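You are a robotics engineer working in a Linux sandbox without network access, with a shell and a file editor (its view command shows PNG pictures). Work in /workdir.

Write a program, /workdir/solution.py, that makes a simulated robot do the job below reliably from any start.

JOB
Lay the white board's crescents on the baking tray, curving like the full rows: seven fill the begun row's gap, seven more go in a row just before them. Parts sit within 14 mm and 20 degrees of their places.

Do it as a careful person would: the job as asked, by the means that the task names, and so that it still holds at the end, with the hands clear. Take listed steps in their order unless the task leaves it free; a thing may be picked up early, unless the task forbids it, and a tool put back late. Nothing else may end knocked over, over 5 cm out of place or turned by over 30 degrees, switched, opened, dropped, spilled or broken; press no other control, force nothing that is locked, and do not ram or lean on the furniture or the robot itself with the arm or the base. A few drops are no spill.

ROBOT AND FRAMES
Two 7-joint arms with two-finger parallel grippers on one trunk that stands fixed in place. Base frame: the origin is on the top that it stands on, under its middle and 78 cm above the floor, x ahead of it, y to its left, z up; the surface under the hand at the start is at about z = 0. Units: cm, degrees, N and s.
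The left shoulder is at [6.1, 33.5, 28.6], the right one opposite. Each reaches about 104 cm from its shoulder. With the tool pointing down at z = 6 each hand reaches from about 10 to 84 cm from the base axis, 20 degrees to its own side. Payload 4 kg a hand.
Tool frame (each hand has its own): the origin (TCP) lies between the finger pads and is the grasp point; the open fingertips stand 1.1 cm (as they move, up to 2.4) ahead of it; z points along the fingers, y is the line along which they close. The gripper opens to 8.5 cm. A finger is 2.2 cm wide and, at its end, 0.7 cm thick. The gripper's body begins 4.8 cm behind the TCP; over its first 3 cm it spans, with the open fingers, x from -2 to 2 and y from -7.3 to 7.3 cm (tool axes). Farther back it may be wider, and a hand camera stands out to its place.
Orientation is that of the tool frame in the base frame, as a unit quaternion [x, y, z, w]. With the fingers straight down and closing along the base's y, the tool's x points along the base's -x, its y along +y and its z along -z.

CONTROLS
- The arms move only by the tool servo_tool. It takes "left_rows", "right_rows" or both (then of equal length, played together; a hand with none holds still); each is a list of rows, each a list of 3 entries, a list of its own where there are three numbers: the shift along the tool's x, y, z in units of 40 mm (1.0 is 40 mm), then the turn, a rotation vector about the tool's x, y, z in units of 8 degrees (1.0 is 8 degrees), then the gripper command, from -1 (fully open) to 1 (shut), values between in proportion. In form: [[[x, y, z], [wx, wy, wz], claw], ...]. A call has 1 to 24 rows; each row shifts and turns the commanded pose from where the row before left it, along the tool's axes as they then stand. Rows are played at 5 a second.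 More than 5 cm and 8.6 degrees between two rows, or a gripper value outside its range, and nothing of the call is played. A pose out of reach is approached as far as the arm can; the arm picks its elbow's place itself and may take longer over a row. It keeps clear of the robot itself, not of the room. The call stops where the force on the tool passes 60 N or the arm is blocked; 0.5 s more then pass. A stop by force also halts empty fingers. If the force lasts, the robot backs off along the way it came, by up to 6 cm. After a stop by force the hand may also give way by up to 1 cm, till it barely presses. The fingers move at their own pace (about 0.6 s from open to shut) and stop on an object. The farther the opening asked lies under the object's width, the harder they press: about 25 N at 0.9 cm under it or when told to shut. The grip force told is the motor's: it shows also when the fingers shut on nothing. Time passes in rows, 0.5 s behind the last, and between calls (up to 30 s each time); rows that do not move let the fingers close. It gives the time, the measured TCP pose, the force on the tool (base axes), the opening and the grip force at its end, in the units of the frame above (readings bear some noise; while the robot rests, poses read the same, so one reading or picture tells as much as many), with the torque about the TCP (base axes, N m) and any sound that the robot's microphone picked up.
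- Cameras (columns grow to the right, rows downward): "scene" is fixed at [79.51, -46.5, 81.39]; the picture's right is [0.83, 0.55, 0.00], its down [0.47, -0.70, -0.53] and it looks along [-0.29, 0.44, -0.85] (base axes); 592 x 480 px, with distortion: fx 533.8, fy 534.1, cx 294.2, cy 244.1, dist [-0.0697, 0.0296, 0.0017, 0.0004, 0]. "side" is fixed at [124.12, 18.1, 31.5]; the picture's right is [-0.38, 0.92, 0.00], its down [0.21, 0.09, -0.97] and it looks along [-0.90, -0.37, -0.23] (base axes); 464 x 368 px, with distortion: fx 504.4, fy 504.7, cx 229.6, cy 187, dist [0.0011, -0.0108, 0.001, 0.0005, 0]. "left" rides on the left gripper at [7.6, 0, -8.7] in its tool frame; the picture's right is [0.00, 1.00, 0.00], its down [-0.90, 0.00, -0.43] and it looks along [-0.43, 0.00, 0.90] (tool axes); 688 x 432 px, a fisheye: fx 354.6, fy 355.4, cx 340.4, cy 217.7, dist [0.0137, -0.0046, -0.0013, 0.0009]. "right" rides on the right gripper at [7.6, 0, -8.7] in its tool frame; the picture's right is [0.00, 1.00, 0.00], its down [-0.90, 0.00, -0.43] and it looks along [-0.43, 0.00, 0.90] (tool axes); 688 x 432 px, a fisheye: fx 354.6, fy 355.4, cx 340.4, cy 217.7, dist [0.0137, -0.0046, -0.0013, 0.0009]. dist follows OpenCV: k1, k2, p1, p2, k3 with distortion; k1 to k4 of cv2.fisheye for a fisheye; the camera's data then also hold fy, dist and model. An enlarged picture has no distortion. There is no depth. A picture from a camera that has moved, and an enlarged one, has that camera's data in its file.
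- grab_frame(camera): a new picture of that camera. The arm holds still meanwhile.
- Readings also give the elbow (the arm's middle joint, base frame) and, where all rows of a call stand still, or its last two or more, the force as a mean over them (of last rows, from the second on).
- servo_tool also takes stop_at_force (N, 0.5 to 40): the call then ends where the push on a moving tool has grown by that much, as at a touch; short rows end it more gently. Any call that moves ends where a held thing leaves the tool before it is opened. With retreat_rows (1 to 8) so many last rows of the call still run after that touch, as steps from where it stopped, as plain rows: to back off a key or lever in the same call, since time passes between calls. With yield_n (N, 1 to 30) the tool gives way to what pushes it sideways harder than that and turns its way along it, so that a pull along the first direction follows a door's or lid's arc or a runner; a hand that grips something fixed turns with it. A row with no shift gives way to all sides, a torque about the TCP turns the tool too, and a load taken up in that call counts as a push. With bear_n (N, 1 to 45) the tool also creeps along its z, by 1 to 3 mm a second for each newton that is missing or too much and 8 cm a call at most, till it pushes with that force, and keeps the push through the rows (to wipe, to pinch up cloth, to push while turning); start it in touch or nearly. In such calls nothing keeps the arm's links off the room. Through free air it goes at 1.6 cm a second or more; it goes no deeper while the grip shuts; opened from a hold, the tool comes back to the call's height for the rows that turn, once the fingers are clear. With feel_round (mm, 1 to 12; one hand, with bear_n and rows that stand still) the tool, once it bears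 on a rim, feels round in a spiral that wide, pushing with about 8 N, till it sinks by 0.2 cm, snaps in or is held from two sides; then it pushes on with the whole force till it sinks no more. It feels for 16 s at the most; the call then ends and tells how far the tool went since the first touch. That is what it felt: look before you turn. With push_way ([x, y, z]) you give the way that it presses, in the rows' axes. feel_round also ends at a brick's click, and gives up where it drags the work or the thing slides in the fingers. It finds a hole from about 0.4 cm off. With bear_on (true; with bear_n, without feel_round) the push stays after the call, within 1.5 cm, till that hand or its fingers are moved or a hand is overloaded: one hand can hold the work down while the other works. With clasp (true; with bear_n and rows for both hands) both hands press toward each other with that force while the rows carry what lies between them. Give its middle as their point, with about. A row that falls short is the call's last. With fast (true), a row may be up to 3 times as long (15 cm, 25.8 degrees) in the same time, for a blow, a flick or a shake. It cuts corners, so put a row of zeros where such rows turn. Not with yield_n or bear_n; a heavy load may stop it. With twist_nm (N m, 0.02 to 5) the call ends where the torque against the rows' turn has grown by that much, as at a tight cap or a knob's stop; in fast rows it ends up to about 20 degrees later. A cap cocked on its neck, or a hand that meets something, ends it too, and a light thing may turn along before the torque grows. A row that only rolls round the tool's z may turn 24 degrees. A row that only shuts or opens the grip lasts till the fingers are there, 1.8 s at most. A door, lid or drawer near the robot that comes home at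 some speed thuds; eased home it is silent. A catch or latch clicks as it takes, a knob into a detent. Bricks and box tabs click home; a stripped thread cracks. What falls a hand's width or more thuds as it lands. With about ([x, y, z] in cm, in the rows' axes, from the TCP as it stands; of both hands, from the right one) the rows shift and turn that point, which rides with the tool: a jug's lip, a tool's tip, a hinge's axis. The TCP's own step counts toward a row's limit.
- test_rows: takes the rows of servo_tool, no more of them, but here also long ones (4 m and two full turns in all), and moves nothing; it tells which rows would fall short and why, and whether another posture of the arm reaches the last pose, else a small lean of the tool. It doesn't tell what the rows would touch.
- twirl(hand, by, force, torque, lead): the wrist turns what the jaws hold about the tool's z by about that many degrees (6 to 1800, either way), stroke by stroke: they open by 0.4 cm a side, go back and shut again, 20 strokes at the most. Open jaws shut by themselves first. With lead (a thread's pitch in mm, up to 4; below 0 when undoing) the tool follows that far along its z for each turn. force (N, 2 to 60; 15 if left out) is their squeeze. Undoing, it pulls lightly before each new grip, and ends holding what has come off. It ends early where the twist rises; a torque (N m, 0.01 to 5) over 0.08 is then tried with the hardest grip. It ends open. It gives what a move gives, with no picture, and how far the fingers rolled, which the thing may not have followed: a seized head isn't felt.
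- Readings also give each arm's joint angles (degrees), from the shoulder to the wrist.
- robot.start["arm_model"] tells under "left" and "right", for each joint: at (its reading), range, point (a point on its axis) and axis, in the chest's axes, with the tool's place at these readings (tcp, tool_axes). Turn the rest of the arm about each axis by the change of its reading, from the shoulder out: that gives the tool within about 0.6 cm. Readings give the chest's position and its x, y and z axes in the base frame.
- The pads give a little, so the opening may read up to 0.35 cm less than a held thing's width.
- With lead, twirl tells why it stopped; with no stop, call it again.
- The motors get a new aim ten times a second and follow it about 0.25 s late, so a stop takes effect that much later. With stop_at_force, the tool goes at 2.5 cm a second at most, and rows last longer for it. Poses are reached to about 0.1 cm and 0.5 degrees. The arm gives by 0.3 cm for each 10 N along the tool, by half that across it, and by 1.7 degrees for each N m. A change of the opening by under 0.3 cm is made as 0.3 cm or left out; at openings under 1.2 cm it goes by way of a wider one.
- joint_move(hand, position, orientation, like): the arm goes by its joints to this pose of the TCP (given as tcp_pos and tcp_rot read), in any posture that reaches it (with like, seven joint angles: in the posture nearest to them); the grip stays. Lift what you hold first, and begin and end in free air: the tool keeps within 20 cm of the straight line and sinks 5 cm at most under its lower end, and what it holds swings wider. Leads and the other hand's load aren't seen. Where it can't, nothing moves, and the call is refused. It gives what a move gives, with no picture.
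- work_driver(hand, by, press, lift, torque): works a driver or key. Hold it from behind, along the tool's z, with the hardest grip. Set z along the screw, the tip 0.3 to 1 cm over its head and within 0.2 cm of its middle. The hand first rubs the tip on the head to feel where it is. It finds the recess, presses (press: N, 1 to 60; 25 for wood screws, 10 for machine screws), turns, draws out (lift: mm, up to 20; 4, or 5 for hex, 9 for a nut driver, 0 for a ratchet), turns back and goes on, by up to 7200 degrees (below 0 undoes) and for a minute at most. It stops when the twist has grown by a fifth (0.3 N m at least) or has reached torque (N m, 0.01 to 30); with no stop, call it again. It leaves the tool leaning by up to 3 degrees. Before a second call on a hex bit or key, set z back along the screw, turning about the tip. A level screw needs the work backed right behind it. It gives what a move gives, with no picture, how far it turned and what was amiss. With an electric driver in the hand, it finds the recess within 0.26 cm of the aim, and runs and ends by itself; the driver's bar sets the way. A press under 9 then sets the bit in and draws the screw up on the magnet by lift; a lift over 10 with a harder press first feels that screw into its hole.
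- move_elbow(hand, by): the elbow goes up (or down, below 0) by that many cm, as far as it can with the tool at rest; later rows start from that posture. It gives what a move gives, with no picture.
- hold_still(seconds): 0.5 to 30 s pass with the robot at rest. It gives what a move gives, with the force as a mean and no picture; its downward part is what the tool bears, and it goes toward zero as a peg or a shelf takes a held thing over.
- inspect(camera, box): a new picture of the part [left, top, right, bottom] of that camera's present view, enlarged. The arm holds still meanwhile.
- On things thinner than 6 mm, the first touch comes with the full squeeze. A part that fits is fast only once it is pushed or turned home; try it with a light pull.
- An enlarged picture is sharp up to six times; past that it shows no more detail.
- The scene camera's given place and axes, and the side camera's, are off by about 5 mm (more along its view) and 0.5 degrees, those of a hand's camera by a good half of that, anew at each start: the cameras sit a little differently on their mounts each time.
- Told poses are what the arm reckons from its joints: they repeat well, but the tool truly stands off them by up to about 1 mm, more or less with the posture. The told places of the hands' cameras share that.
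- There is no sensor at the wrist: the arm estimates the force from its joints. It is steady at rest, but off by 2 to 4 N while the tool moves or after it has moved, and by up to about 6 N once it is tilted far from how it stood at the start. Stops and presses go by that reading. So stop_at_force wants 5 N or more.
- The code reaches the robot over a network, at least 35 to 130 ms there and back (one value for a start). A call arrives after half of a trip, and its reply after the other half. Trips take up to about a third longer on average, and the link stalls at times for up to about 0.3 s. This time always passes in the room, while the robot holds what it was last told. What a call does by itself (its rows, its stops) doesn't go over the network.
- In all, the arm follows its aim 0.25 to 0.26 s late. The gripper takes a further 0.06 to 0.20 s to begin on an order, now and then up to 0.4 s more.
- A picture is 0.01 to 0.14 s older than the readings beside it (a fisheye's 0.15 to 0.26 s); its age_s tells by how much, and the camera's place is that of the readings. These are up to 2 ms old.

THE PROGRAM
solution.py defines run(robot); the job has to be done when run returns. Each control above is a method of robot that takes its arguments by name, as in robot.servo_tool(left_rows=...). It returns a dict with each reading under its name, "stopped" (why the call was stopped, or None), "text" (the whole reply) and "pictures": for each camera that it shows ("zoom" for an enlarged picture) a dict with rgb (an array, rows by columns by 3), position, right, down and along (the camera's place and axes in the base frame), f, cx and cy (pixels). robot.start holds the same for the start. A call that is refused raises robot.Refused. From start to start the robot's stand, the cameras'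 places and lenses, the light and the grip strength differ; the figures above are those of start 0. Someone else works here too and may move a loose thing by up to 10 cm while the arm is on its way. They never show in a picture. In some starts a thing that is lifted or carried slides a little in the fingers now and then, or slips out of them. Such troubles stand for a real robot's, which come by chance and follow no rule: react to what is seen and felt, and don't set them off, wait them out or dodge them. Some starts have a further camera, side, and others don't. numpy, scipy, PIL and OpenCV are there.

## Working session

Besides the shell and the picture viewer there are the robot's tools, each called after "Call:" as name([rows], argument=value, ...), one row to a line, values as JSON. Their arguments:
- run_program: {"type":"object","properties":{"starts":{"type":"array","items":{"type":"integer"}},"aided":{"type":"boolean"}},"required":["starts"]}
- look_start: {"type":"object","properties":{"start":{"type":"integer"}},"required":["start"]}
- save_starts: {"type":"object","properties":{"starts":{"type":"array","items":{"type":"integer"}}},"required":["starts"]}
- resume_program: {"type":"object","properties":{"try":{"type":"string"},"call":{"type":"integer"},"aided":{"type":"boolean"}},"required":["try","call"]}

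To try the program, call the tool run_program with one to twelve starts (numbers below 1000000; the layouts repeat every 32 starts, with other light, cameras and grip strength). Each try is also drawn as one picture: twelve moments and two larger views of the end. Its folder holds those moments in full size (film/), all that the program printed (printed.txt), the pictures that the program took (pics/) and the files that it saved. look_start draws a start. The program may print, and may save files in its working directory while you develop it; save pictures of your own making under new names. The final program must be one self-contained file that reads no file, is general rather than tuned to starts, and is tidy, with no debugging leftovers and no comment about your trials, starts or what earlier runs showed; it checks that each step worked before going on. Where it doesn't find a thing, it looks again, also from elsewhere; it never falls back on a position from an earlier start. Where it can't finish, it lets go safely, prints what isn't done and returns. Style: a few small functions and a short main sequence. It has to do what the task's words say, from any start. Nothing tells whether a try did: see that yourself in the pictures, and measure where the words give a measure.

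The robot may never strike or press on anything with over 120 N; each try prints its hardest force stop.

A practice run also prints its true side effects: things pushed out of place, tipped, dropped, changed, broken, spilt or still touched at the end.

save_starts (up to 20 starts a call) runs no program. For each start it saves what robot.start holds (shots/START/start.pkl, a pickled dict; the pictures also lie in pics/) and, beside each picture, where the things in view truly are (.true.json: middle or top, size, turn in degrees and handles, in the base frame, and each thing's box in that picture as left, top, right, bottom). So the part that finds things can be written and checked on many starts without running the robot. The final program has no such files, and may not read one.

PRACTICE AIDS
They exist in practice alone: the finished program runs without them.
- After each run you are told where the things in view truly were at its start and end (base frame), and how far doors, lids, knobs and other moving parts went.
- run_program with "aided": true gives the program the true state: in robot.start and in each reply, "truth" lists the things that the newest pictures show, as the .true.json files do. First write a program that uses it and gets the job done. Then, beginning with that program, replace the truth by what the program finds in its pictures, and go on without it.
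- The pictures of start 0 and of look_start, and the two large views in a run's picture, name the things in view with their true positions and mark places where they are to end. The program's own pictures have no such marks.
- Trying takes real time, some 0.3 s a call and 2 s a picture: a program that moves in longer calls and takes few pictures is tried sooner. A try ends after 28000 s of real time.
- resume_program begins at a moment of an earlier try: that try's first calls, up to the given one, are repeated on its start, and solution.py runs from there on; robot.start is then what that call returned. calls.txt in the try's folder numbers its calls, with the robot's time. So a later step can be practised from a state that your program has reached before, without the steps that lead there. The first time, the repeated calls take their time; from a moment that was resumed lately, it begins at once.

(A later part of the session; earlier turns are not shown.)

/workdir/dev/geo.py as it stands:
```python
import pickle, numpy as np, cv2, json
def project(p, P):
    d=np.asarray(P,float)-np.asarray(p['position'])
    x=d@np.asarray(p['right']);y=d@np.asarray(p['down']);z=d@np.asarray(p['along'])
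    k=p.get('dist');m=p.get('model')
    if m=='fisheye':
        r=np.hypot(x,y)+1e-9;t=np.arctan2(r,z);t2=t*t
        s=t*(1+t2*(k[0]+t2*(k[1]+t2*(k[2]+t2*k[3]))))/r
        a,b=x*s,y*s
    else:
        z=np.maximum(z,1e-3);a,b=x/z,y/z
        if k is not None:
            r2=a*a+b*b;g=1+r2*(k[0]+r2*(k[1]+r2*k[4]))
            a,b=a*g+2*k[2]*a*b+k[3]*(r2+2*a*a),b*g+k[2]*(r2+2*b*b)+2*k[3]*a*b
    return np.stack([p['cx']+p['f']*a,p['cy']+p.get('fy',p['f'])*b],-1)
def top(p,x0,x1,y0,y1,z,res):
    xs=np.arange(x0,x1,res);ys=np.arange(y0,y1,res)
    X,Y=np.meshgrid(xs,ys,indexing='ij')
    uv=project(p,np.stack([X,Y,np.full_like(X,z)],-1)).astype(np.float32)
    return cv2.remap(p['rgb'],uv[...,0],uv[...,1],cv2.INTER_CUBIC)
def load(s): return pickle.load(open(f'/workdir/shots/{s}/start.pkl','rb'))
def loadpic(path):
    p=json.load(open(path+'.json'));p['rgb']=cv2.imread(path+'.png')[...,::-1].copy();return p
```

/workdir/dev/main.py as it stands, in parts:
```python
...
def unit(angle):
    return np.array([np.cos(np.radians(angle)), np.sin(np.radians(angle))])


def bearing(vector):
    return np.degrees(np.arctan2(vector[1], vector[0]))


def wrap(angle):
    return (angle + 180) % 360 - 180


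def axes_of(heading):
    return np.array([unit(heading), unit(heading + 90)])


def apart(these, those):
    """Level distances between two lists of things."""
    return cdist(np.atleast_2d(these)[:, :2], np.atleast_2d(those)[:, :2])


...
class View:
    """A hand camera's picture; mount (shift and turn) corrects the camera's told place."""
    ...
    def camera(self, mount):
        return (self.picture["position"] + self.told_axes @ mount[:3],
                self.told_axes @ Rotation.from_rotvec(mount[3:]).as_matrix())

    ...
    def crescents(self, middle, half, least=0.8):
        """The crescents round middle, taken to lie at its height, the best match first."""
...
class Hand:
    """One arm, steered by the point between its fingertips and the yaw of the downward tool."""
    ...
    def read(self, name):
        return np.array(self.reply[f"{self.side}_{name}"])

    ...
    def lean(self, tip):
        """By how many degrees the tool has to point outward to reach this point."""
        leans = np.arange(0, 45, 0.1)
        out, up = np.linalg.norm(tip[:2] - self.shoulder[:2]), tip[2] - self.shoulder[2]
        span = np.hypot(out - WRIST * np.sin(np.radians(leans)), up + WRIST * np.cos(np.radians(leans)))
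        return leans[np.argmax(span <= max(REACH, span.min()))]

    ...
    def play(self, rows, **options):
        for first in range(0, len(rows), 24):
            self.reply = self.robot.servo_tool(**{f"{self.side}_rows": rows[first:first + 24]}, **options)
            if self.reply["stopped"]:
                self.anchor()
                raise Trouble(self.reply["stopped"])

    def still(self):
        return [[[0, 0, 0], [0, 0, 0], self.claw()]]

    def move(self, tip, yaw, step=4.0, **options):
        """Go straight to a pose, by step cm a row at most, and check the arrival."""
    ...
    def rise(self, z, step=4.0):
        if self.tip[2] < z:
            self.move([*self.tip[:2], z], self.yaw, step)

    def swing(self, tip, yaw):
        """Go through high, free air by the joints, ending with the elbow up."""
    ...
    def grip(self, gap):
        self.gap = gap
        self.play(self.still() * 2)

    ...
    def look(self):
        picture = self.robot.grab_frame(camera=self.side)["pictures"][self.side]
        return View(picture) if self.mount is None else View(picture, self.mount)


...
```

```bash
cd /workdir; d=$(ls -d runs/*/ | tail -1); echo $d; ls $d; cat $d/printed.txt; head -50 $d/log.txt | cut -c1-200
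```

```text
runs/008_start0/
calls.txt
film
film.png
log.txt
pics
printed.txt
solution.py
[11] mount [ 0.16 -0.24 -0.29] [ 0.02  0.34 -0.82]
[16] 15 loose, 14 empty
[20] right 90 [ 6.3940e+01 -2.3000e-01  9.0000e-01  3.1753e+02] -> [49.18 -2.02  0.9   1.55] lean 0.0
[27]    in hand [-0.07 -0.25] -3.4
[33]    laid [0.1  0.05 0.   2.34]
[37] right 90 [ 63.74  -6.58   0.9  317.74] -> [49.28 -5.89  0.9   1.55] lean 0.0
[42] trouble: the grip missed
[47] 14 loose, 13 empty
[51] right 90 [69.46 -7.05  1.4  66.04] -> [49.28 -5.89  0.9   1.55] lean 0.0
[58]    in hand [ 0.06 -0.05] 1.0
[64]    laid [-0.05 -0.    0.    1.71]
[68] right -90 [ 64.67 -10.68   0.9  304.71] -> [49.39 -9.76  0.9   1.55] lean 0.0
[71] trouble: stopped in row 2 (right hand): the held thing left the tool; the commanded pose is now the measured one
[76] 13 loose, 12 empty
[80] right -90 [ 64.94 -10.57   1.4  307.82] -> [49.39 -9.76  0.9   1.55] lean 0.0
[87]    in hand [ 0.03 -0.02] 0.8
[93]    laid [-0.02 -0.05  0.    0.11]
[97] right 90 [ 63.88 -13.61   1.4   65.91] -> [ 49.49 -13.63   0.9    1.55] lean 0.0
[104]    in hand [ 0.01 -0.07] 1.0
[110]    laid [-0.07  0.1   0.    1.79]
[114] right 90 [ 63.57 -19.76   0.9   53.89] -> [ 49.6  -17.5    0.9    1.55] lean 0.0
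[120] trouble: the crescent has slipped out
[125] 11 loose, 10 empty
[130] right 90 [ 57.75 -16.93   0.9  215.07] -> [ 49.6  -17.5    0.9    1.55] lean 0.0
[135] trouble: the grip missed
[141] 11 loose, 10 empty
[145] right 90 [ 55.04 -19.74   0.9   79.07] -> [ 49.6  -17.5    0.9    1.55] lean 0.0
[152]    in hand [ 0.02 -0.1 ] 0.1
[158]    laid [-0.07  0.    0.    1.51]
[162] right 90 [ 69.3  -20.19   1.4   58.62] -> [ 49.7  -21.37   0.9    1.55] lean 0.0
[169]    in hand [-0.03 -0.02] 1.0
[175]    laid [0.02 0.08 0.   1.4 ]
[179] right -90 [ 64.21 -27.16   1.4  314.67] -> [ 49.81 -25.24   0.9    1.55] lean 0.0
[186]    in hand [-0.03 -0.32] -13.4
[192]    laid [-0.    0.25  0.   10.  ]
[196] right -90 [ 69.32 -27.19   1.4  321.75] -> [ 53.11 -25.15   0.9    1.55] lean 0.0
[203]    in hand [-0.08 -0.09] 2.8
[209]    laid [ 0.09  0.08  0.   -3.23]
[213] right 90 [ 74.75 -23.03   0.9   36.96] -> [ 53.   -21.28   0.9    1.55] lean 0.0
[220]    in hand [-0.05 -0.44] -4.9
[226]    laid [0.13 0.06 0.   2.31]
[230] right 90 [ 75.35 -16.74   0.9   61.9 ] -> [ 52.9  -17.41   0.9    1.55] lean 0.0
[237]    in hand [-0.02 -0.03] 1.4
[243]    laid [ 0.06 -0.    0.    0.33]
[247] right 90 [ 69.55 -13.86   1.4  328.83] -> [ 52.79 -13.54   0.9    1.55] lean 0.0
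[254]    in hand [-0.   -0.09] 1.3
[260]    laid [0.06 0.06 0.   0.24]
[264] right 90 [ 75.13  -9.53   0.9  345.27] -> [52.69 -9.67  0.9   1.55] lean 2.9000000000000004
[271]    in hand [-0.09 -0.48] -6.2
[277]    laid [-0.03  0.    0.    1.44]
[281] right 90 [75.36 -3.01  0.9  61.27] -> [52.58 -5.8   0.9   1.55] lean 7.4
[288]    in hand [ 0.  -0.2] -2.3
[294]    laid [0.07 0.   0.   0.51]
[298] right 90 [ 7.0170e+01 -7.0000e-02  9.0000e-01  3.2933e+02] -> [52.48 -1.94  0.9   1.55] lean 1.5
[305]    in hand [-0.07 -0.6 ] -6.4
[311]    laid [0.1  0.11 0.   1.49]
[315] 1 loose, 0 empty
1 servo_tool left 2 t 3.5 [44.53, 11.43, 27.37] F [-0.4, 1.0, -1.5] gap 8.51 gf 0.0 q [7, 23, -32, 88, 12, 73, 139] ez 67.4  
2 joint_move left 0 t 6.5 [37.95, 48.02, 35.35] F [-0.5, -0.9, -0.2] gap 8.51 gf 0.0 q [-45, 7, -22, 91, 3, 82, 112] ez 70.41  
3 joint_move right 0 t 19.6 [49.42, -13.76, 30.33] F [0.7, -0.6, -1.3] gap 8.51 gf 0.0 q [23, 23, -1, 78, 0, 79, -113] ez 67.19  
4 servo_tool right 9 t 22.0 [42.51, -13.86, 16.38] F [1.1, 0.6, -2.1] gap 8.51 gf 0.1 q [17, 24, -14, 105, 7, 51, -63] ez 66.9  
5 grab_frame right new truth: [(63.9, -26.8, 1.4, 38.0, 0), (63.5, -19.8, 1.4, 138.0, 0), (63.5, -13.4, 1.4, 150.0, 0), (63.5, -6.6, 1.4, 42.0, 0), (63.7, -0.2, 1.4, 42.0, 0), (69.0, -26.8, 1.4, 46.0,
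6 servo_tool right 9 t 24.4 [44.49, -13.87, 9.31] F [0.2, 0.4, -1.0] gap 8.51 gf 0.2 q [29, 32, 4, 107, -3, 41, -112] ez 64.11  
7 grab_frame right new truth: []
8 servo_tool right 7 t 26.5 [46.39, -13.78, 9.3] F [0.3, 0.8, -0.9] gap 8.51 gf 0.0 q [37, 34, 17, 104, -14, 43, -146] ez 63.21  
9 grab_frame right new truth: []
10 servo_tool right 13 t 29.8 [44.5, -13.86, 7.34] F [0.9, 0.2, -1.0] gap 8.51 gf 0.1 q [21, 35, -8, 108, 8, 38, -77] ez 63.11  
11 grab_frame right new truth: []
   >> mount [ 0.16 -0.24 -0.29] [ 0.02  0.34 -0.82]
12 servo_tool right 2 t 32.1 [44.52, -13.8, 9.35] F [0.3, 0.2, -1.0] gap 8.51 gf 0.1 q [20, 33, -8, 107, 7, 41, -77] ez 64.0  
13 servo_tool right 8 t 34.2 [60.64, -21.55, 27.33] F [-0.7, 0.5, -1.0] gap 8.51 gf 0.1 q [13, 36, 3, 62, -2, 82, -100] ez 62.7  
14 grab_frame right new truth: []
15 servo_tool right 5 t 36.7 [60.27, -5.53, 27.37] F [1.6, -0.6, -1.3] gap 8.51 gf 0.0 q [28, 44, 3, 47, -2, 89, -114] ez 58.8  
16 grab_frame right new truth: []
   >> 15 loose, 14 empty
17 servo_tool right 8 t 39.7 [59.67, 3.52, 9.33] F [0.3, 0.4, -1.0] gap 2.81 gf 0.1 q [39, 57, 12, 54, -11, 70, -160] ez 51.21  
18 grab_frame right new truth: []
19 servo_tool right 3 t 41.0 [63.76, -0.34, 9.37] F [0.9, 0.1, -1.6] gap 2.81 gf 0.2 q [34, 60, 12, 48, -11, 73, -156] ez 49.59  
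20 grab_frame right new truth: []
   >> right 90 [ 6.3940e+01 -2.3000e-01  9.0000e-01  3.1753e+02] -> [49.18 -2.02  0.9   1.55] lean 0.0
21 servo_tool right 3 t 42.4 [63.98, -0.24, 4.83] F [0.0, -0.8, -1.7] gap 2.81 gf 0.0 q [33, 63, 11, 50, -10, 68, -157] ez 47.59  
22 servo_tool right 5 t 43.9 [63.96, -0.24, 3.12] F [-1.2, -2.0, 4.4] gap 2.81 gf 0.2 q [33, 64, 11, 50, -10, 66, -157] ez 46.7  
23 servo_tool right 2 t 45.1 [64.03, -0.19, 3.18] F [0.1, 1.0, 3.6] gap 1.96 gf 0.1 q [33, 64, 11, 50, -10, 66, -157] ez 46.8  
24 servo_tool right 2 t 46.2 [64.01, -0.16, 3.19] F [-0.9, 0.3, 5.0] gap 1.84 gf 4.2 q [33, 64, 11, 50, -11, 66, -157] ez 46.9  
25 servo_tool right 4 t 47.6 [63.93, -0.18, 5.42] F [0.7, -0.5, -1.9] gap 1.8 gf 3.2 q [33, 63, 11, 49, -10, 69, -157] ez 47.8  
26 servo_tool right 7 t 49.5 [52.63, -1.91, 5.56] F [-0.2, -0.6, -1.0] gap 1.8 gf 2.3 q [34, 49, 1, 80, -1, 51, -121] ez 56.29  
27 grab_frame right new truth: [(52.5, -2.1, 3.7, 83.0, 0), (74.8, -16.8, 1.4, 146.0, 0), (74.6, -3.2, 1.4, 144.0, 0)]
   >>    in hand [-0.07 -0.25] -3.4
28 servo_tool right 2 t 50.6 [49.14, -1.8, 4.57] F [-0.3, 0.0, -1.2] gap 1.8 gf 2.5 q [35, 47, -1, 88, 0, 45, -121] ez 57.52  
29 servo_tool right 4 t 52.0 [49.1, -1.79, 2.86] F [-0.2, -1.1, 0.1] gap 1.8 gf 2.0 q [36, 48, 0, 88, 0, 44, -121] ez 56.52  
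30 servo_tool right 2 t 53.2 [49.17, -1.73, 2.85] F [-0.1, 0.0, -0.5] gap 2.29 gf 0.0 q [36, 49, 0, 88, 0, 44, -121] ez 56.4  
31 servo_tool right 4 t 54.5 [49.17, -1.74, 4.77] F [0.8, 0.0, -0.3] gap 2.29 gf 0.1 q [36, 47, 0, 87, 0, 46, -121] ez 57.5  
32 servo_tool right 3 t 55.7 [49.13, -1.75, 9.37] F [0.6, 0.5, -1.1] gap 2.29 gf 0.0 q [36, 42, 0, 85, 0, 52, -121] ez 59.62  
33 grab_frame right new truth: [(49.2, -1.9, 0.9, 87.0, 0)]
   >>    laid [0.1  0.05 0.   2.34]
34 servo_tool right 7 t 57.8 [59.58, -2.77, 9.33] F [-0.1, 0.6, -1.5] gap 2.75 gf 0.0 q [34, 52, 11, 64, -10, 64, -155] ez 54.08  
35 grab_frame right new truth: []
36 servo_tool right 3 t 59.0 [63.56, -6.68, 9.32] F [0.4, 0.4, -1.2] gap 2.75 gf 0.1 q [29, 55, 11, 59, -10, 67, -151] ez 52.61  
37 grab_frame right new truth: []
   >> right 90 [ 63.74  -6.58   0.9  317.74] -> [49.28 -5.89  0.9   1.55] lean 0.0
38 servo_tool right 3 t 60.4 [63.81, -6.52, 4.84] F [0.6, 0.7, -1.2] gap 2.75 gf 0.0 q [29, 58, 11, 60, -11, 62, -150] ez 50.4  
39 servo_tool right 5 t 61.9 [63.84, -6.46, 3.14] F [-0.8, 1.6, 4.4] gap 2.75 gf 0.1 q [29, 60, 11, 61, -11, 60, -150] ez 49.61  
40 servo_tool right 2 t 63.1 [63.86, -6.55, 3.18] F [0.2, 1.0, 5.0] gap 1.96 gf 0.1 q [30, 60, 12, 61, -11, 60, -150] ez 49.69  
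41 servo_tool right 2 t 64.0 [63.77, -6.5, 3.2] F [-1.2, 0.6, 6.2] gap 1.76 gf 1.4 q [30, 60, 11, 61, -11, 60, -150] ez 49.69  
42 servo_tool right 4 t 65.4 [63.78, -6.63, 5.46] F [0.5, 0.1, -1.6] gap 1.67 gf 0.1 q [30, 58, 12, 60, -11, 62, -150] ez 50.88  
   >> trouble: the grip missed
43 servo_tool right 2 t 66.5 [63.71, -6.59, 9.35] F [0.5, 0.3, -0.7] gap 2.75 gf 0.1 q [30, 55, 12, 58, -11, 67, -151] ez 52.5  
```

```bash
cd /workdir; d=runs/008_start0; grep -E "truth: \[\(|>> (right|left|tro)" $d/log.txt | cut -c1-230 | sed 's/grab_frame right new truth//' | head -48; sed -n '/^114 /,/^141 /p' $d/log.txt | grep servo | cut -c1-110
```

```text
5 : [(63.9, -26.8, 1.4, 38.0, 0), (63.5, -19.8, 1.4, 138.0, 0), (63.5, -13.4, 1.4, 150.0, 0), (63.5, -6.6, 1.4, 42.0, 0), (63.7, -0.2, 1.4, 42.0, 0), (69.0, -26.8, 1.4, 46.0, 0), (69.0, -20.0, 1.4, 143.0,
   >> right 90 [ 6.3940e+01 -2.3000e-01  9.0000e-01  3.1753e+02] -> [49.18 -2.02  0.9   1.55] lean 0.0
27 : [(52.5, -2.1, 3.7, 83.0, 0), (74.8, -16.8, 1.4, 146.0, 0), (74.6, -3.2, 1.4, 144.0, 0)]
33 : [(49.2, -1.9, 0.9, 87.0, 0)]
   >> right 90 [ 63.74  -6.58   0.9  317.74] -> [49.28 -5.89  0.9   1.55] lean 0.0
   >> trouble: the grip missed
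45 : [(64.2, -27.2, 1.4, 38.0, 0), (63.9, -20.2, 1.4, 138.0, 0), (63.9, -13.8, 1.4, 150.0, 0), (64.7, -10.3, 1.4, 28.0, 0), (69.3, -27.2, 1.4, 46.0, 0), (69.4, -20.3, 1.4, 143.0, 0), (69.2, -14.0, 1.4, 52
   >> right 90 [69.46 -7.05  1.4  66.04] -> [49.28 -5.89  0.9   1.55] lean 0.0
58 : [(52.7, -5.7, 3.7, 88.0, 0)]
64 : [(49.1, -5.8, 0.9, 87.0, 0)]
   >> right -90 [ 64.67 -10.68   0.9  304.71] -> [49.39 -9.76  0.9   1.55] lean 0.0
   >> trouble: stopped in row 2 (right hand): the held thing left the tool; the commanded pose is now the measured one
74 : [(64.1, -27.1, 1.4, 38.0, 0), (63.7, -20.1, 1.4, 138.0, 0), (63.8, -13.7, 1.4, 149.0, 0), (64.8, -10.5, 1.4, 31.0, 0), (69.2, -27.1, 1.4, 45.0, 0), (69.2, -20.3, 1.4, 143.0, 0), (69.1, -13.9, 1.4, 52
   >> right -90 [ 64.94 -10.57   1.4  307.82] -> [49.39 -9.76  0.9   1.55] lean 0.0
87 : [(52.7, -9.8, 3.7, 86.0, 1)]
93 : [(49.2, -9.8, 0.9, 85.0, 0)]
   >> right 90 [ 63.88 -13.61   1.4   65.91] -> [ 49.49 -13.63   0.9    1.55] lean 0.0
104 : [(52.9, -13.5, 3.6, 88.0, 0)]
110 : [(49.3, -13.5, 0.9, 87.0, 0)]
   >> right 90 [ 63.57 -19.76   0.9   53.89] -> [ 49.6  -17.5    0.9    1.55] lean 0.0
120 : [(53.0, -17.6, 3.7, 83.0, 0), (69.2, -13.9, 1.4, 52.0, 0), (69.5, -0.2, 1.4, 52.0, 0), (74.6, -10.0, 1.4, 68.0, 0)]
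   >> trouble: the crescent has slipped out
123 : [(57.8, -16.9, 0.8, 129.0, 156)]
   >> right 90 [ 57.75 -16.93   0.9  215.07] -> [ 49.6  -17.5    0.9    1.55] lean 0.0
   >> trouble: the grip missed
139 : [(55.0, -19.8, 0.9, 164.0, 0)]
   >> right 90 [ 55.04 -19.74   0.9   79.07] -> [ 49.6  -17.5    0.9    1.55] lean 0.0
152 : [(53.0, -17.4, 3.6, 87.0, 0)]
158 : [(49.5, -17.4, 0.9, 87.0, 0)]
   >> right 90 [ 69.3  -20.19   1.4   58.62] -> [ 49.7  -21.37   0.9    1.55] lean 0.0
169 : [(53.1, -21.2, 3.7, 88.0, 0)]
175 : [(49.6, -21.3, 0.9, 87.0, 0)]
   >> right -90 [ 64.21 -27.16   1.4  314.67] -> [ 49.81 -25.24   0.9    1.55] lean 0.0
186 : [(53.3, -25.3, 3.7, 85.0, 0)]
192 : [(49.7, -25.1, 0.9, 95.0, 0)]
   >> right -90 [ 69.32 -27.19   1.4  321.75] -> [ 53.11 -25.15   0.9    1.55] lean 0.0
203 : [(56.4, -25.2, 3.6, 86.0, 0)]
209 : [(53.1, -25.1, 0.9, 83.0, 0)]
   >> right 90 [ 74.75 -23.03   0.9   36.96] -> [ 53.   -21.28   0.9    1.55] lean 0.0
220 : [(69.4, -13.7, 1.4, 53.0, 0), (69.6, -0.1, 1.4, 53.0, 0), (56.4, -21.5, 3.7, 82.0, 0), (75.4, -16.9, 1.4, 146.0, 0), (74.9, -9.8, 1.4, 69.0, 0), (75.1, -3.2, 1.4, 145.0, 0)]
226 : [(53.0, -21.1, 0.9, 88.0, 0)]
   >> right 90 [ 75.35 -16.74   0.9   61.9 ] -> [ 52.9  -17.41   0.9    1.55] lean 0.0
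237 : [(69.5, -13.7, 1.4, 53.0, 0), (56.3, -17.3, 3.7, 88.0, 0)]
243 : [(52.9, -17.3, 0.9, 87.0, 0)]
   >> right 90 [ 69.55 -13.86   1.4  328.83] -> [ 52.79 -13.54   0.9    1.55] lean 0.0
254 : [(56.2, -13.3, 3.5, 87.0, 0)]
260 : [(52.7, -13.4, 0.9, 86.0, 0)]
   >> right 90 [ 75.13  -9.53   0.9  345.27] -> [52.69 -9.67  0.9   1.55] lean 2.9000000000000004
115 servo_tool right 3 t 157.6 [63.6, -19.71, 4.91] F [0.0, 0.1, -1.0] gap 2.81 gf 0.0 q [10, 53, -7, 72, 7, 5
116 servo_tool right 5 t 159.1 [63.62, -19.79, 3.11] F [-1.8, 0.7, 5.3] gap 2.84 gf 0.9 q [9, 55, -7, 73, 7, 5
117 servo_tool right 2 t 160.3 [63.68, -19.78, 3.19] F [-1.4, -0.1, 5.3] gap 1.96 gf 2.5 q [9, 55, -7, 73, 7, 
118 servo_tool right 4 t 161.6 [63.6, -19.74, 5.53] F [2.5, 0.8, -1.7] gap 1.93 gf 1.1 q [9, 53, -7, 72, 6, 56
119 servo_tool right 9 t 164.0 [53.07, -17.4, 5.52] F [0.8, -0.4, -1.0] gap 1.93 gf 0.6 q [22, 42, 6, 96, -6, 
121 servo_tool right 2 t 165.1 [53.15, -17.44, 9.3] F [0.2, -0.1, -0.3] gap 2.81 gf 0.0 q [23, 39, 7, 94, -6, 
122 servo_tool right 6 t 166.9 [60.57, -21.35, 27.38] F [0.0, 0.8, -1.2] gap 2.81 gf 0.0 q [16, 36, 9, 62, -6,
124 servo_tool right 5 t 169.7 [60.06, -5.32, 27.27] F [0.7, -0.2, 0.3] gap 2.81 gf 0.0 q [30, 44, 9, 47, -6, 
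126 servo_tool right 24 t 176.0 [54.06, -17.98, 11.93] F [-0.4, -0.2, -0.8] gap 2.81 gf 0.0 q [-4, 42, -35, 90
127 servo_tool right 5 t 177.6 [53.1, -20.06, 9.37] F [-0.3, 0.9, -1.3] gap 2.81 gf 0.1 q [-10, 46, -41, 94, 3
129 servo_tool right 3 t 178.8 [57.28, -16.71, 9.36] F [0.2, 0.7, -1.6] gap 2.81 gf 0.2 q [-4, 50, -40, 83, 35
131 servo_tool right 3 t 180.2 [57.71, -16.96, 4.87] F [-0.1, -0.6, -0.5] gap 2.81 gf 0.1 q [-3, 54, -38, 84, 
132 servo_tool right 5 t 181.7 [57.78, -16.93, 2.83] F [0.8, 0.0, -0.8] gap 2.81 gf 0.0 q [-3, 56, -37, 84, 39
133 servo_tool right 2 t 182.9 [57.78, -16.93, 2.83] F [0.8, 0.0, -0.8] gap 2.0 gf 0.0 q [-3, 56, -37, 84, 39,
134 servo_tool right 2 t 183.8 [57.78, -16.93, 2.84] F [0.9, 0.1, -0.8] gap 1.76 gf 1.4 q [-3, 56, -37, 84, 39
135 servo_tool right 4 t 185.2 [57.72, -16.95, 5.59] F [0.3, 0.4, -1.0] gap 1.76 gf 0.8 q [-4, 53, -38, 84, 37
136 servo_tool right 2 t 186.2 [57.78, -16.98, 9.42] F [0.3, 0.3, -1.0] gap 2.84 gf 0.0 q [-4, 50, -40, 82, 35
137 servo_tool right 24 t 191.5 [60.28, -20.8, 25.42] F [-0.7, 0.0, -1.4] gap 2.84 gf 0.0 q [14, 36, 4, 65, -2
138 servo_tool right 4 t 192.9 [60.63, -21.29, 27.47] F [0.4, 1.2, -1.2] gap 2.84 gf 0.0 q [16, 36, 8, 62, -5,
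140 servo_tool right 5 t 195.5 [60.08, -5.3, 27.38] F [-0.1, 1.2, -1.1] gap 2.84 gf 0.2 q [30, 44, 8, 47, -6, 
```

View /workdir/runs/008_start0/film.png

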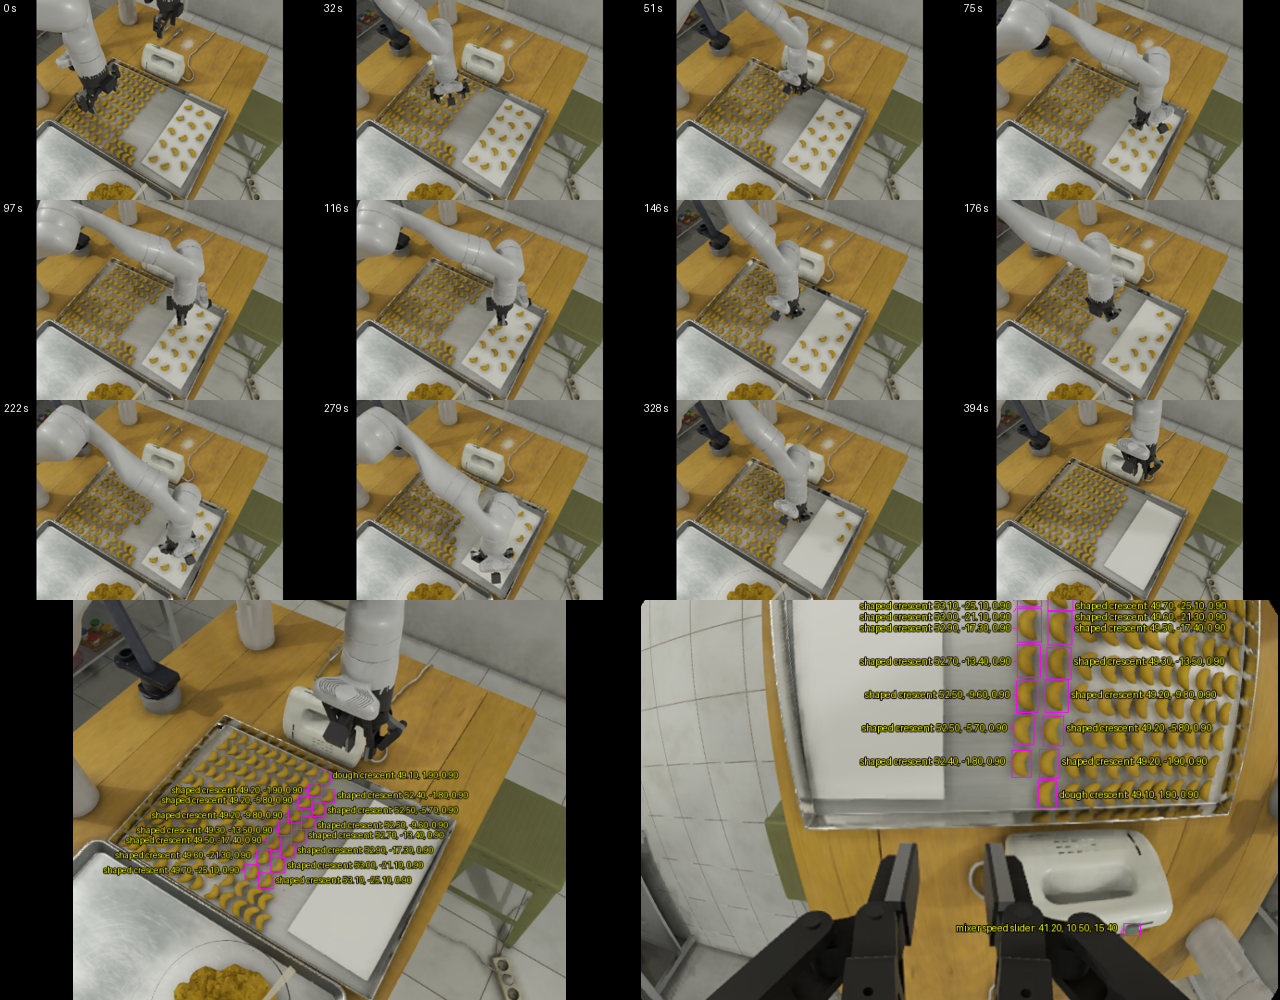

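```bash
cd /workdir; cat > dev/t_cal.py <<'E'
import sys,time,glob;sys.path.insert(0,'dev')
from geo import loadpic,json,top
from main import *
np.set_printoptions(precision=2,suppress=True,linewidth=150)
tr=json.load(open('shots/0/pics/000_scene.true.json'))['things']
T=np.array([x['centre']+[x['yaw']-90+5.6] for x in tr if x['name']=='shaped crescent'])
T[:,:2]+=0.12*unit(T[:,3]).T
files=[f[:-4] for f in sorted(glob.glob('runs/007_start0/pics/0*_right.png'))]+['runs/008_start0/pics/%03d_right'%n for n in (14,16,18,20)]
files=[f for f in files if glob.glob(f+'.png')]
m0=np.r_[.25,-.23,-.44,np.radians([0,-.18,-.1])]
obs=[]
for f in files:
    v=View(loadpic(f),m0);cs=v.crescents(np.array([69,-13,1.4]),16)
    for c in cs:
        k=apart(c,T)[0].argmin()
        if apart(c,T)[0,k]<1: obs.append((v,c,k))
print(len(files),len(obs))
def spot(v,c,m):
    eye,axes=v.camera(m);ray=(c[:3]-v.eye)@v.axes@axes.T
    return (eye+ray*(c[2]-eye[2])/ray[2])[:2]
sl=np.array([np.degrees(np.arctan2(np.linalg.norm(c[:2]-v.eye[:2]),v.eye[2]-c[2])) for v,c,k in obs])
def res(x): return np.r_[np.concatenate([(spot(v,c,x[:6])-T[k,:2]-x[6:].reshape(14,2)[k])*(s<45) for (v,c,k),s in zip(obs,sl)]),x[6:]*.5]
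r=least_squares(res,np.r_[m0,np.zeros(28)],loss='soft_l1',f_scale=.05)
m=r.x[:6];print(m[:3],np.degrees(m[3:]),r.x[6:].reshape(14,2).mean(0),r.x[6:].std())
E=[]
for (v,c,k),s in zip(obs,sl):
    e=spot(v,c,m)-T[k,:2]-r.x[6:].reshape(14,2)[k];d=bearing(c[:2]-v.eye[:2])
    E.append([s,*(axes_of(d)@e),wrap(c[3]-T[k,3]),*(axes_of(c[3])@e),wrap(d-c[3]),v.eye[2]])
E=np.array(E)
for a in range(0,60,10):
    q=(E[:,0]>=a)&(E[:,0]<a+10);print(a,q.sum(),E[q,1:6].mean(0),E[q,1:6].std(0))
for a in range(-180,180,45):
    q=(E[:,6]>=a)&(E[:,6]<a+45)&(E[:,0]>20)&(E[:,0]<45);print('dir',a,q.sum(),E[q,1:6].mean(0),E[q,1:6].std(0))
E
python3 dev/t_cal.py
```

```text
18 170
[ 0.14 -0.23 -0.59] [-0.07  0.22 -0.12] [0.03 0.03] 0.039616753179178885
0 7 [-0.01  0.01 -0.02 -0.04  0.04] [0.05 0.09 1.21 0.06 0.06]
10 19 [-0.01  0.   -0.6   0.   -0.02] [0.09 0.05 2.95 0.09 0.06]
20 32 [ 0.01 -0.01 -0.23  0.03  0.  ] [0.07 0.07 1.27 0.07 0.07]
30 44 [ 0.   -0.    0.43 -0.01  0.01] [0.1  0.07 2.21 0.09 0.09]
40 43 [ 0.04 -0.   -0.39 -0.   -0.01] [0.13 0.07 1.69 0.1  0.11]
50 24 [ 0.08 -0.04 -0.93  0.06 -0.03] [0.2  0.12 2.65 0.15 0.19]
dir -180 6 [ 0.07 -0.04  1.97 -0.07  0.01] [0.1  0.05 3.74 0.09 0.07]
dir -135 11 [ 0.01 -0.02 -0.03 -0.02  0.01] [0.1 0.1 0.4 0.1 0.1]
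dir -90 14 [0.   0.04 1.27 0.04 0.01] [0.1  0.07 2.47 0.09 0.08]
dir -45 12 [-0.   -0.01  0.36 -0.   -0.01] [0.05 0.03 0.63 0.05 0.03]
dir 0 17 [-0.01 -0.01 -0.76 -0.   -0.02] [0.09 0.07 1.08 0.09 0.08]
dir 45 13 [ 0.01 -0.   -0.94  0.    0.01] [0.09 0.04 1.18 0.04 0.09]
dir 90 17 [-0.01 -0.01 -0.39  0.01 -0.01] [0.07 0.05 0.62 0.05 0.07]
dir 135 5 [-0.07  0.01  0.37  0.04 -0.05] [0.09 0.08 0.44 0.08 0.1 ]
```

```bash
cd /workdir; cat >> dev/t_cal.py <<'E'
views=list(dict.fromkeys(v for v,c,k in obs))
for v in views:
    e=np.array([spot(v,c,m)-T[k,:2]-r.x[6:].reshape(14,2)[k] for (w,c,k),s in zip(obs,sl) if w is v and s<45])
    print(v.eye,round(bearing(v.axes[:,1])),len(e),e.mean(0),e.std(0))
# stereo on the picks of run 008
P='runs/008_start0/pics/%03d_right'
import re
log=open('runs/008_start0/log.txt').read()
picks=re.findall(r'\[(\d+)\] right -?90 \[([^\]]*)\]',open('runs/008_start0/printed.txt').read())
names=sorted(glob.glob('runs/008_start0/pics/*_right.png'));nums=[int(l.split()[0]) for l in log.split('\n') if 'grab_frame' in l]
name=dict(zip(nums,[n[:-4] for n in names[1:]]))
for n,c in picks:
    n=int(n);c=np.array(c.split(),float);out=[]
    for mm in (m,m0,np.zeros(6)):
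        vs=[View(loadpic(name[k]),mm) for k in (n-2,n)]
        ss=[v.crescents(np.r_[c[:2],1.4],1.5,.6)[0] for v in vs]
        rays=[s[:3]-v.eye for v,s in zip(vs,ss)]
        sc=np.linalg.lstsq(np.c_[rays[0],-rays[1]],vs[1].eye-vs[0].eye,rcond=None)[0]
        out.append(vs[1].eye[2]+sc[1]*rays[1][2])
    print(n,np.array(out),np.linalg.norm(vs[0].eye-vs[1].eye).round(1),(vs[0].eye-vs[1].eye)@vs[1].axes[:,0])
E
ls runs/008_start0/pics | head -20; python3 dev/t_cal.py | tail -38
```

```text
000_left.json
000_left.png
000_right.json
000_right.png
000_scene.json
000_scene.png
000_side.json
000_side.png
007_right.json
007_right.png
009_right.json
009_right.png
012_right.json
012_right.png
014_right.json
014_right.png
018_right.json
018_right.png
020_right.json
020_right.png
dir 90 17 [-0.01 -0.01 -0.39  0.01 -0.01] [0.07 0.05 0.62 0.05 0.07]
dir 135 5 [-0.07  0.01  0.37  0.04 -0.05] [0.09 0.08 0.44 0.08 0.1 ]
[ 39.06 -26.77  37.37] 0 9 [-0.02  0.01] [0.02 0.02]
[ 57.08 -12.71  14.93] -30 3 [0.19 0.17] [0.01 0.04]
[61.51 -9.29 15.05] -70 7 [-0.01  0.02] [0.05 0.05]
[67.07 -9.52 15.01] -110 7 [ 0.07 -0.2 ] [0.06 0.06]
[ 71.06 -13.02  15.02] -150 8 [-0.05  0.09] [0.03 0.03]
[ 71.94 -18.66  15.  ] 170 8 [ 0.05 -0.09] [0.03 0.02]
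[ 69.12 -23.37  15.02] 130 6 [0.03 0.06] [0.01 0.02]
[ 63.67 -25.17  15.  ] 90 7 [-0.03  0.02] [0.01 0.05]
[ 63.79 -19.15  19.05] 91 9 [0.01 0.04] [0.03 0.05]
[ 66.17 -17.24  18.93] -180 8 [-0.01 -0.13] [0.05 0.04]
[ 64.28 -14.93  18.84] -90 8 [-0.16  0.02] [0.04 0.05]
[64.17 -1.77 14.06] -90 6 [ 0.03 -0.01] [0.03 0.02]
[77.34 -9.64 13.92] -150 5 [-0.04  0.05] [0.04 0.05]
[ 77.05 -24.77  14.07] 150 4 [ 0.01 -0.03] [0.02 0.05]
[ 63.73 -32.16  13.98] 90 3 [ 0.01 -0.16] [0.01 0.02]
[ 50.2  -19.61  16.38] 137 0 nan nan
[ 60.58 -29.71  36.3 ] 91 14 [0.03 0.01] [0.02 0.02]
[ 60.23 -13.65  36.33] 92 9 [-0.02 -0.01] [0.02 0.01]
20 [1.38 1.25 0.96] 5.6 5.641570999999999
37 [1.37 1.26 0.96] 5.6 5.596994999999999
51 [1.42 1.33 0.99] 5.0 5.0147809999999975
68 [1.12 0.94 0.68] 5.6 -5.561049999999997
80 [1.54 1.37 1.08] 5.5 -5.521947000000002
97 [1.45 1.37 1.02] 5.4 5.3653200000000005
114 [1.17 1.06 0.75] 5.3 5.314008000000006
130 [1.03 0.86 0.58] 5.4 -5.343726000000003
145 [1.14 1.02 0.72] 5.3 5.277900000000002
162 [1.62 1.52 1.2 ] 5.2 5.227649000000003
179 [1.63 1.47 1.19] 5.4 -5.431959
196 [1.9  1.75 1.46] 5.5 -5.541896999999999
213 [1.28 1.18 0.85] 4.9 4.920784999999998
230 [1.3  1.2  0.84] 5.3 5.252194999999999
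247 [1.55 1.44 1.11] 5.6 5.635093000000001
264 [1.42 1.33 0.98] 5.0 4.919648999999992
281 [1.22 1.04 0.57] 4.2 4.186367000000004
298 [1.08 0.98 0.66] 5.7 5.698270999999997/workdir/dev/t_cal.py:37: RuntimeWarning: Mean of empty slice.
  print(v.eye,round(bearing(v.axes[:,1])),len(e),e.mean(0),e.std(0))
numpy/_core/_methods.py:144: RuntimeWarning: invalid value encountered in scalar divide
  ret = ret.dtype.type(ret / rcount)
numpy/_core/_methods.py:222: RuntimeWarning: Degrees of freedom <= 0 for slice
  ret = _var(a, axis=axis, dtype=dtype, out=out, ddof=ddof,
numpy/_core/_methods.py:180: RuntimeWarning: invalid value encountered in divide
  arrmean = um.true_divide(arrmean, div, out=arrmean,
numpy/_core/_methods.py:214: RuntimeWarning: invalid value encountered in scalar divide
  ret = ret.dtype.type(ret / rcount)
```

```bash
cd /workdir; cat dev/main.py > solution.py; cat >> solution.py <<'E'
def run(robot):
    np.set_printoptions(precision=2,suppress=True,linewidth=150)
    h=Hand(robot,'right');h.mount=np.r_[.14,-.23,-.59,np.radians([-.07,.22,-.12])]
    h.swing(np.array([55,-15,28.]),90);h.gap=2.8
    c=np.array([63.5,-19.8,1.4,54])
    for d,y in (([-5,0,0],0),([0,-5,0],0),([0,0,6],0),([-10,5,0],-50)):
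        h.move(np.r_[c[:2],7]+d,144+y)
        h.move([*c[:2],7],144)
        print('moved',h.read('tcp_pos'),h.read('tcp_rot'),h.reply['time_s'])
        for k in range(3):
            v=h.look();s=v.crescents(c,1.5,.6)
            print('  ',v.picture['position'],np.round(v.picture['along'],4).tolist(),s[0])
            robot.hold_still(seconds=0.5)
    for c in ([63.5,-19.8,1.4,54],[74.6,-3.1,1.4,59.6],[74.3,-9.7,1.4,-15.4]):
        c=np.array(c);yaw=c[3]+90
        h.rise(7);h.gap=2.8
        h.move([*c[:2],7],yaw);h.play(h.still()*2)
        c=h.look().crescents(c,1.5,.6)[0];print(c,h.lean(c))
        h.move([*c[:2],2.3],yaw)
        try: h.move([*c[:2],-0.2],yaw,step=0.25,stop_at_force=5)
        except Trouble as e: print(e)
        print(h.tip,h.read('contact_force'),h.reply['time_s'])
        h.move(h.tip+[0,0,.15],yaw)
        print(h.read('tcp_pos'),h.read('contact_force'),h.reply['time_s'])
        for g in (2.0,1.68):
            h.grip(g);print(g,h.read('finger_gap'),h.read('gripper_force'),h.read('contact_force'),h.read('tcp_pos'))
        z=h.tip[2]
        h.rise(3,1);print(h.read('finger_gap'),h.read('gripper_force'))
        print([ (x['centre'],x['yaw'],x['tilt']) for x in robot.grab_frame(camera='right')['truth'] if x['name']=='shaped crescent' and x['centre'][2]>1.6])
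        h.move([*h.tip[:2],z+.05],yaw,step=.6);h.grip(2.3)
    h.rise(7)
E
```

```text
(no output)
```

Call:
run_program(starts=[0], aided=true)

```text
start 0: the program ran to its end; ended at 84 s after 72 calls; force stops 0; side effects: none; picture: runs/009_start0/film.png
truly, at the start (base frame, cm): shaped crescent middle [63.9, -26.8, 1.4], turned 38.0 degrees; shaped crescent middle [63.5, -19.8, 1.4], turned 138.0 degrees; shaped crescent middle [63.5, -13.4, 1.4], turned 150.0 degrees; shaped crescent middle [63.5, -6.6, 1.4], turned 42.0 degrees; shaped crescent middle [63.7, -0.2, 1.4], turned 42.0 degrees; shaped crescent middle [69.0, -26.8, 1.4], turned 46.0 degrees; shaped crescent middle [69.0, -20.0, 1.4], turned 143.0 degrees; shaped crescent middle [68.9, -13.6, 1.4], turned 52.0 degrees; shaped crescent middle [69.0, -6.8, 1.4], turned 150.0 degrees; shaped crescent middle [69.1, 0.1, 1.4], turned 52.0 degrees; shaped crescent middle [74.6, -22.9, 1.4], turned 122.0 degrees; shaped crescent middle [74.7, -16.8, 1.4], turned 146.0 degrees; shaped crescent middle [74.3, -9.7, 1.4], turned 69.0 degrees; shaped crescent middle [74.6, -3.1, 1.4], turned 144.0 degrees; mixer speed slider middle [41.2, 10.5, 15.4], slid to 0.0 (shut 0.0, open 2.4); hand mixer middle [44.1, 10.8, 7.5], turned 94.0 degrees
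truly, at the end (base frame, cm): shaped crescent middle [63.9, -26.8, 1.4], turned 38.0 degrees; shaped crescent middle [63.6, -19.7, 1.4], turned 140.0 degrees; shaped crescent middle [63.5, -13.4, 1.4], turned 150.0 degrees; shaped crescent middle [63.5, -6.6, 1.4], turned 42.0 degrees; shaped crescent middle [63.7, -0.2, 1.4], turned 42.0 degrees; shaped crescent middle [69.0, -26.8, 1.4], turned 46.0 degrees; shaped crescent middle [69.0, -20.0, 1.4], turned 143.0 degrees; shaped crescent middle [68.9, -13.6, 1.4], turned 52.0 degrees; shaped crescent middle [69.0, -6.8, 1.4], turned 150.0 degrees; shaped crescent middle [69.1, 0.1, 1.4], turned 52.0 degrees; shaped crescent middle [74.6, -22.9, 1.4], turned 122.0 degrees; shaped crescent middle [74.7, -16.8, 1.4], turned 146.0 degrees; shaped crescent middle [74.4, -9.7, 1.4], turned 71.0 degrees; shaped crescent middle [74.5, -3.1, 1.4], turned 142.0 degrees; shaping board middle [69.0, -13.3, 0.6], turned 90.0 degrees; mixer speed slider middle [41.2, 10.5, 15.4], slid to 0.0 (shut 0.0, open 2.4)
truly, parts that move: mixer speed slider slides from 0 (shut) to 24 (open) mm: 0 at the start, 0 to 0 on the way, 0 at the end
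moved [ 63.56 -19.8    9.34] [ 0.95 -0.31  0.    0.  ] 16.5
   [ 69.78 -24.33  18.07] [-0.3438, 0.2524, -0.9045] [ 63.58 -19.69   1.4   53.73]
   [ 69.78 -24.34  18.17] [-0.3424, 0.2525, -0.9049] [ 63.6  -19.7    1.4   53.56]
   [ 69.78 -24.34  18.16] [-0.3426, 0.2525, -0.9049] [ 63.6  -19.7    1.4   53.43]
moved [ 63.45 -19.81   9.32] [ 0.95 -0.31  0.    0.  ] 22.3
   [ 69.68 -24.35  18.06] [-0.3429, 0.2522, -0.9049] [ 63.6  -19.67   1.4   53.31]
   [ 69.68 -24.37  18.09] [-0.3425, 0.2528, -0.9049] [ 63.6  -19.7    1.4   53.35]
   [ 69.68 -24.38  18.09] [-0.3426, 0.2527, -0.9049] [ 63.6  -19.7    1.4   53.25]
moved [ 63.49 -19.79   9.42] [ 0.95 -0.31  0.    0.  ] 28.1
   [ 69.8  -24.24  18.13] [-0.351, 0.2452, -0.9038] [ 63.54 -19.71   1.4   53.61]
   [ 69.8  -24.24  18.15] [-0.3508, 0.2453, -0.9038] [ 63.6  -19.69   1.4   53.38]
   [ 69.8  -24.24  18.14] [-0.3509, 0.2453, -0.9038] [ 63.61 -19.69   1.4   53.35]
moved [ 63.53 -19.86   9.35] [ 0.95 -0.31 -0.   -0.  ] 36.4
   [ 69.82 -24.42  18.01] [-0.3498, 0.2571, -0.9009] [ 63.61 -19.68   1.4   53.43]
   [ 69.8  -24.41  18.02] [-0.3492, 0.2574, -0.901] [ 63.6  -19.67   1.4   53.41]
   [ 69.8  -24.41  18.01] [-0.3494, 0.2574, -0.901] [ 63.61 -19.67   1.4   53.41]
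[ 63.6  -19.67   1.4   53.76] 0.0
stopped in row 8 (right hand): the force on the tool changed by as much as was asked; the commanded pose now lies on the row's line, as far along as the tool got
[ 63.63 -19.66   0.77] [0.  0.1 0.7] 45.3
[ 63.62 -19.65   3.24] [-0.1 -0.3 -0.4] 46.3
2.0 2.0 0.1 [-0.3 -0.2 -0.4] [ 63.62 -19.65   3.23]
1.68 1.84 2.7 [-0.2 -0.5 -0.3] [ 63.62 -19.65   3.24]
1.84 2.9
[([63.6, -19.7, 3.6], 140.0, 0)]
[74.61 -3.03  1.4  59.29] 6.2
stopped in row 9 (right hand): the force on the tool changed by as much as was asked; the commanded pose now lies on the row's line, as far along as the tool got
[74.62 -3.03  1.  ] [ 0.4 -0.6  0.4] 60.1
[74.41 -3.12  3.44] [ 0.1 -0.5 -1.1] 61.1
2.0 2.0 0.0 [-0.3 -0.3 -0.4] [74.41 -3.14  3.53]
1.68 1.76 1.1 [0.2 0.9 1.4] [74.46 -3.13  3.65]
1.67 0.1
[]
[ 74.45  -9.79   1.4  343.99] 1.8
stopped in row 10 (right hand): the force on the tool changed by as much as was asked; the commanded pose now lies on the row's line, as far along as the tool got
[74.46 -9.78  0.85] [ 0.2  0.1 -0.1] 75.5
[74.41 -9.82  3.3 ] [ 0.4  1.  -0.7] 76.4
2.0 2.03 0.0 [ 0.4  1.  -0.7] [74.41 -9.82  3.29]
1.68 1.84 2.0 [ 0.4  1.  -0.6] [74.41 -9.83  3.3 ]
1.84 2.3
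[([74.3, -9.7, 3.5], 70.0, 1)]
```

```bash
cd /workdir; d=$(ls -d runs/*/ | tail -1); head -20 $d/printed.txt; grep -A0 -E "servo_tool right 2 .*gap 1\.[6-9]" runs/008_start0/log.txt | cut -d' ' -f1,11-18 | tr '\n' ';'
```

```text
moved [ 63.56 -19.8    9.34] [ 0.95 -0.31  0.    0.  ] 16.5
   [ 69.78 -24.33  18.07] [-0.3438, 0.2524, -0.9045] [ 63.58 -19.69   1.4   53.73]
   [ 69.78 -24.34  18.17] [-0.3424, 0.2525, -0.9049] [ 63.6  -19.7    1.4   53.56]
   [ 69.78 -24.34  18.16] [-0.3426, 0.2525, -0.9049] [ 63.6  -19.7    1.4   53.43]
moved [ 63.45 -19.81   9.32] [ 0.95 -0.31  0.    0.  ] 22.3
   [ 69.68 -24.35  18.06] [-0.3429, 0.2522, -0.9049] [ 63.6  -19.67   1.4   53.31]
   [ 69.68 -24.37  18.09] [-0.3425, 0.2528, -0.9049] [ 63.6  -19.7    1.4   53.35]
   [ 69.68 -24.38  18.09] [-0.3426, 0.2527, -0.9049] [ 63.6  -19.7    1.4   53.25]
moved [ 63.49 -19.79   9.42] [ 0.95 -0.31  0.    0.  ] 28.1
   [ 69.8  -24.24  18.13] [-0.351, 0.2452, -0.9038] [ 63.54 -19.71   1.4   53.61]
   [ 69.8  -24.24  18.15] [-0.3508, 0.2453, -0.9038] [ 63.6  -19.69   1.4   53.38]
   [ 69.8  -24.24  18.14] [-0.3509, 0.2453, -0.9038] [ 63.61 -19.69   1.4   53.35]
moved [ 63.53 -19.86   9.35] [ 0.95 -0.31 -0.   -0.  ] 36.4
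   [ 69.82 -24.42  18.01] [-0.3498, 0.2571, -0.9009] [ 63.61 -19.68   1.4   53.43]
   [ 69.8  -24.41  18.02] [-0.3492, 0.2574, -0.901] [ 63.6  -19.67   1.4   53.41]
   [ 69.8  -24.41  18.01] [-0.3494, 0.2574, -0.901] [ 63.61 -19.67   1.4   53.41]
[ 63.6  -19.67   1.4   53.76] 0.0
stopped in row 8 (right hand): the force on the tool changed by as much as was asked; the commanded pose now lies on the row's line, as far along as the tool got
[ 63.63 -19.66   0.77] [0.  0.1 0.7] 45.3
[ 63.62 -19.65   3.24] [-0.1 -0.3 -0.4] 46.3
23 [0.1, 1.0, 3.6] gap 1.96 gf 0.1 q;24 [-0.9, 0.3, 5.0] gap 1.84 gf 4.2 q;--;28 [-0.3, 0.0, -1.2] gap 1.8 gf 2.5 q;--;40 [0.2, 1.0, 5.0] gap 1.96 gf 0.1 q;41 [-1.2, 0.6, 6.2] gap 1.76 gf 1.4 q;--;55 [0.6, 0.1, 0.1] gap 1.84 gf 2.4 q;--;59 [0.1, -0.7, -1.3] gap 1.84 gf 2.1 q;--;84 [0.4, 0.5, -1.5] gap 1.84 gf 2.7 q;--;88 [0.4, 0.8, -1.1] gap 1.84 gf 2.1 q;--;101 [0.1, -0.5, -0.6] gap 1.84 gf 2.4 q;--;105 [0.5, -0.4, -0.7] gap 1.84 gf 2.9 q;--;117 [-1.4, -0.1, 5.3] gap 1.96 gf 2.5 q;--;134 [0.9, 0.1, -0.8] gap 1.76 gf 1.4 q;--;149 [-0.8, 1.4, -0.2] gap 1.84 gf 3.0 q;--;153 [0.7, 0.0, -0.7] gap 1.84 gf 2.0 q;--;166 [0.1, 0.0, 0.1] gap 1.84 gf 2.3 q;--;170 [1.3, 0.6, -1.2] gap 1.84 gf 1.9 q;--;183 [0.4, 0.6, 0.0] gap 1.84 gf 2.7 q;--;200 [0.3, -0.3, -1.3] gap 1.84 gf 2.7 q;--;204 [0.8, 1.0, -1.3] gap 1.84 gf 2.4 q;--;217 [-0.6, -1.7, 5.0] gap 1.76 gf 3.5 q;--;221 [0.4, 0.0, -1.0] gap 1.76 gf 2.5 q;--;234 [-1.2, -0.7, 5.1] gap 1.76 gf 2.5 q;--;238 [1.2, 0.0, -0.1] gap 1.8 gf 2.9 q;--;251 [0.5, 0.3, -1.7] gap 1.8 gf 3.4 q;--;255 [0.2, 0.4, -1.9] gap 1.8 gf 3.2 q;--;268 [-1.2, -0.2, 3.1] gap 1.84 gf 3.2 q;--;272 [-0.1, -0.4, -0.2] gap 1.84 gf 1.5 q;--;285 [-1.8, -1.6, 2.4] gap 1.84 gf 4.3 q;--;289 [0.1, 0.5, -1.6] gap 1.8 gf 3.5 q;--;302 [-1.9, 1.4, 4.9] gap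 1.8 gf 2.3 q;--;306 [1.3, 0.8, -0.8] gap 1.8 gf 1.8 q;
```

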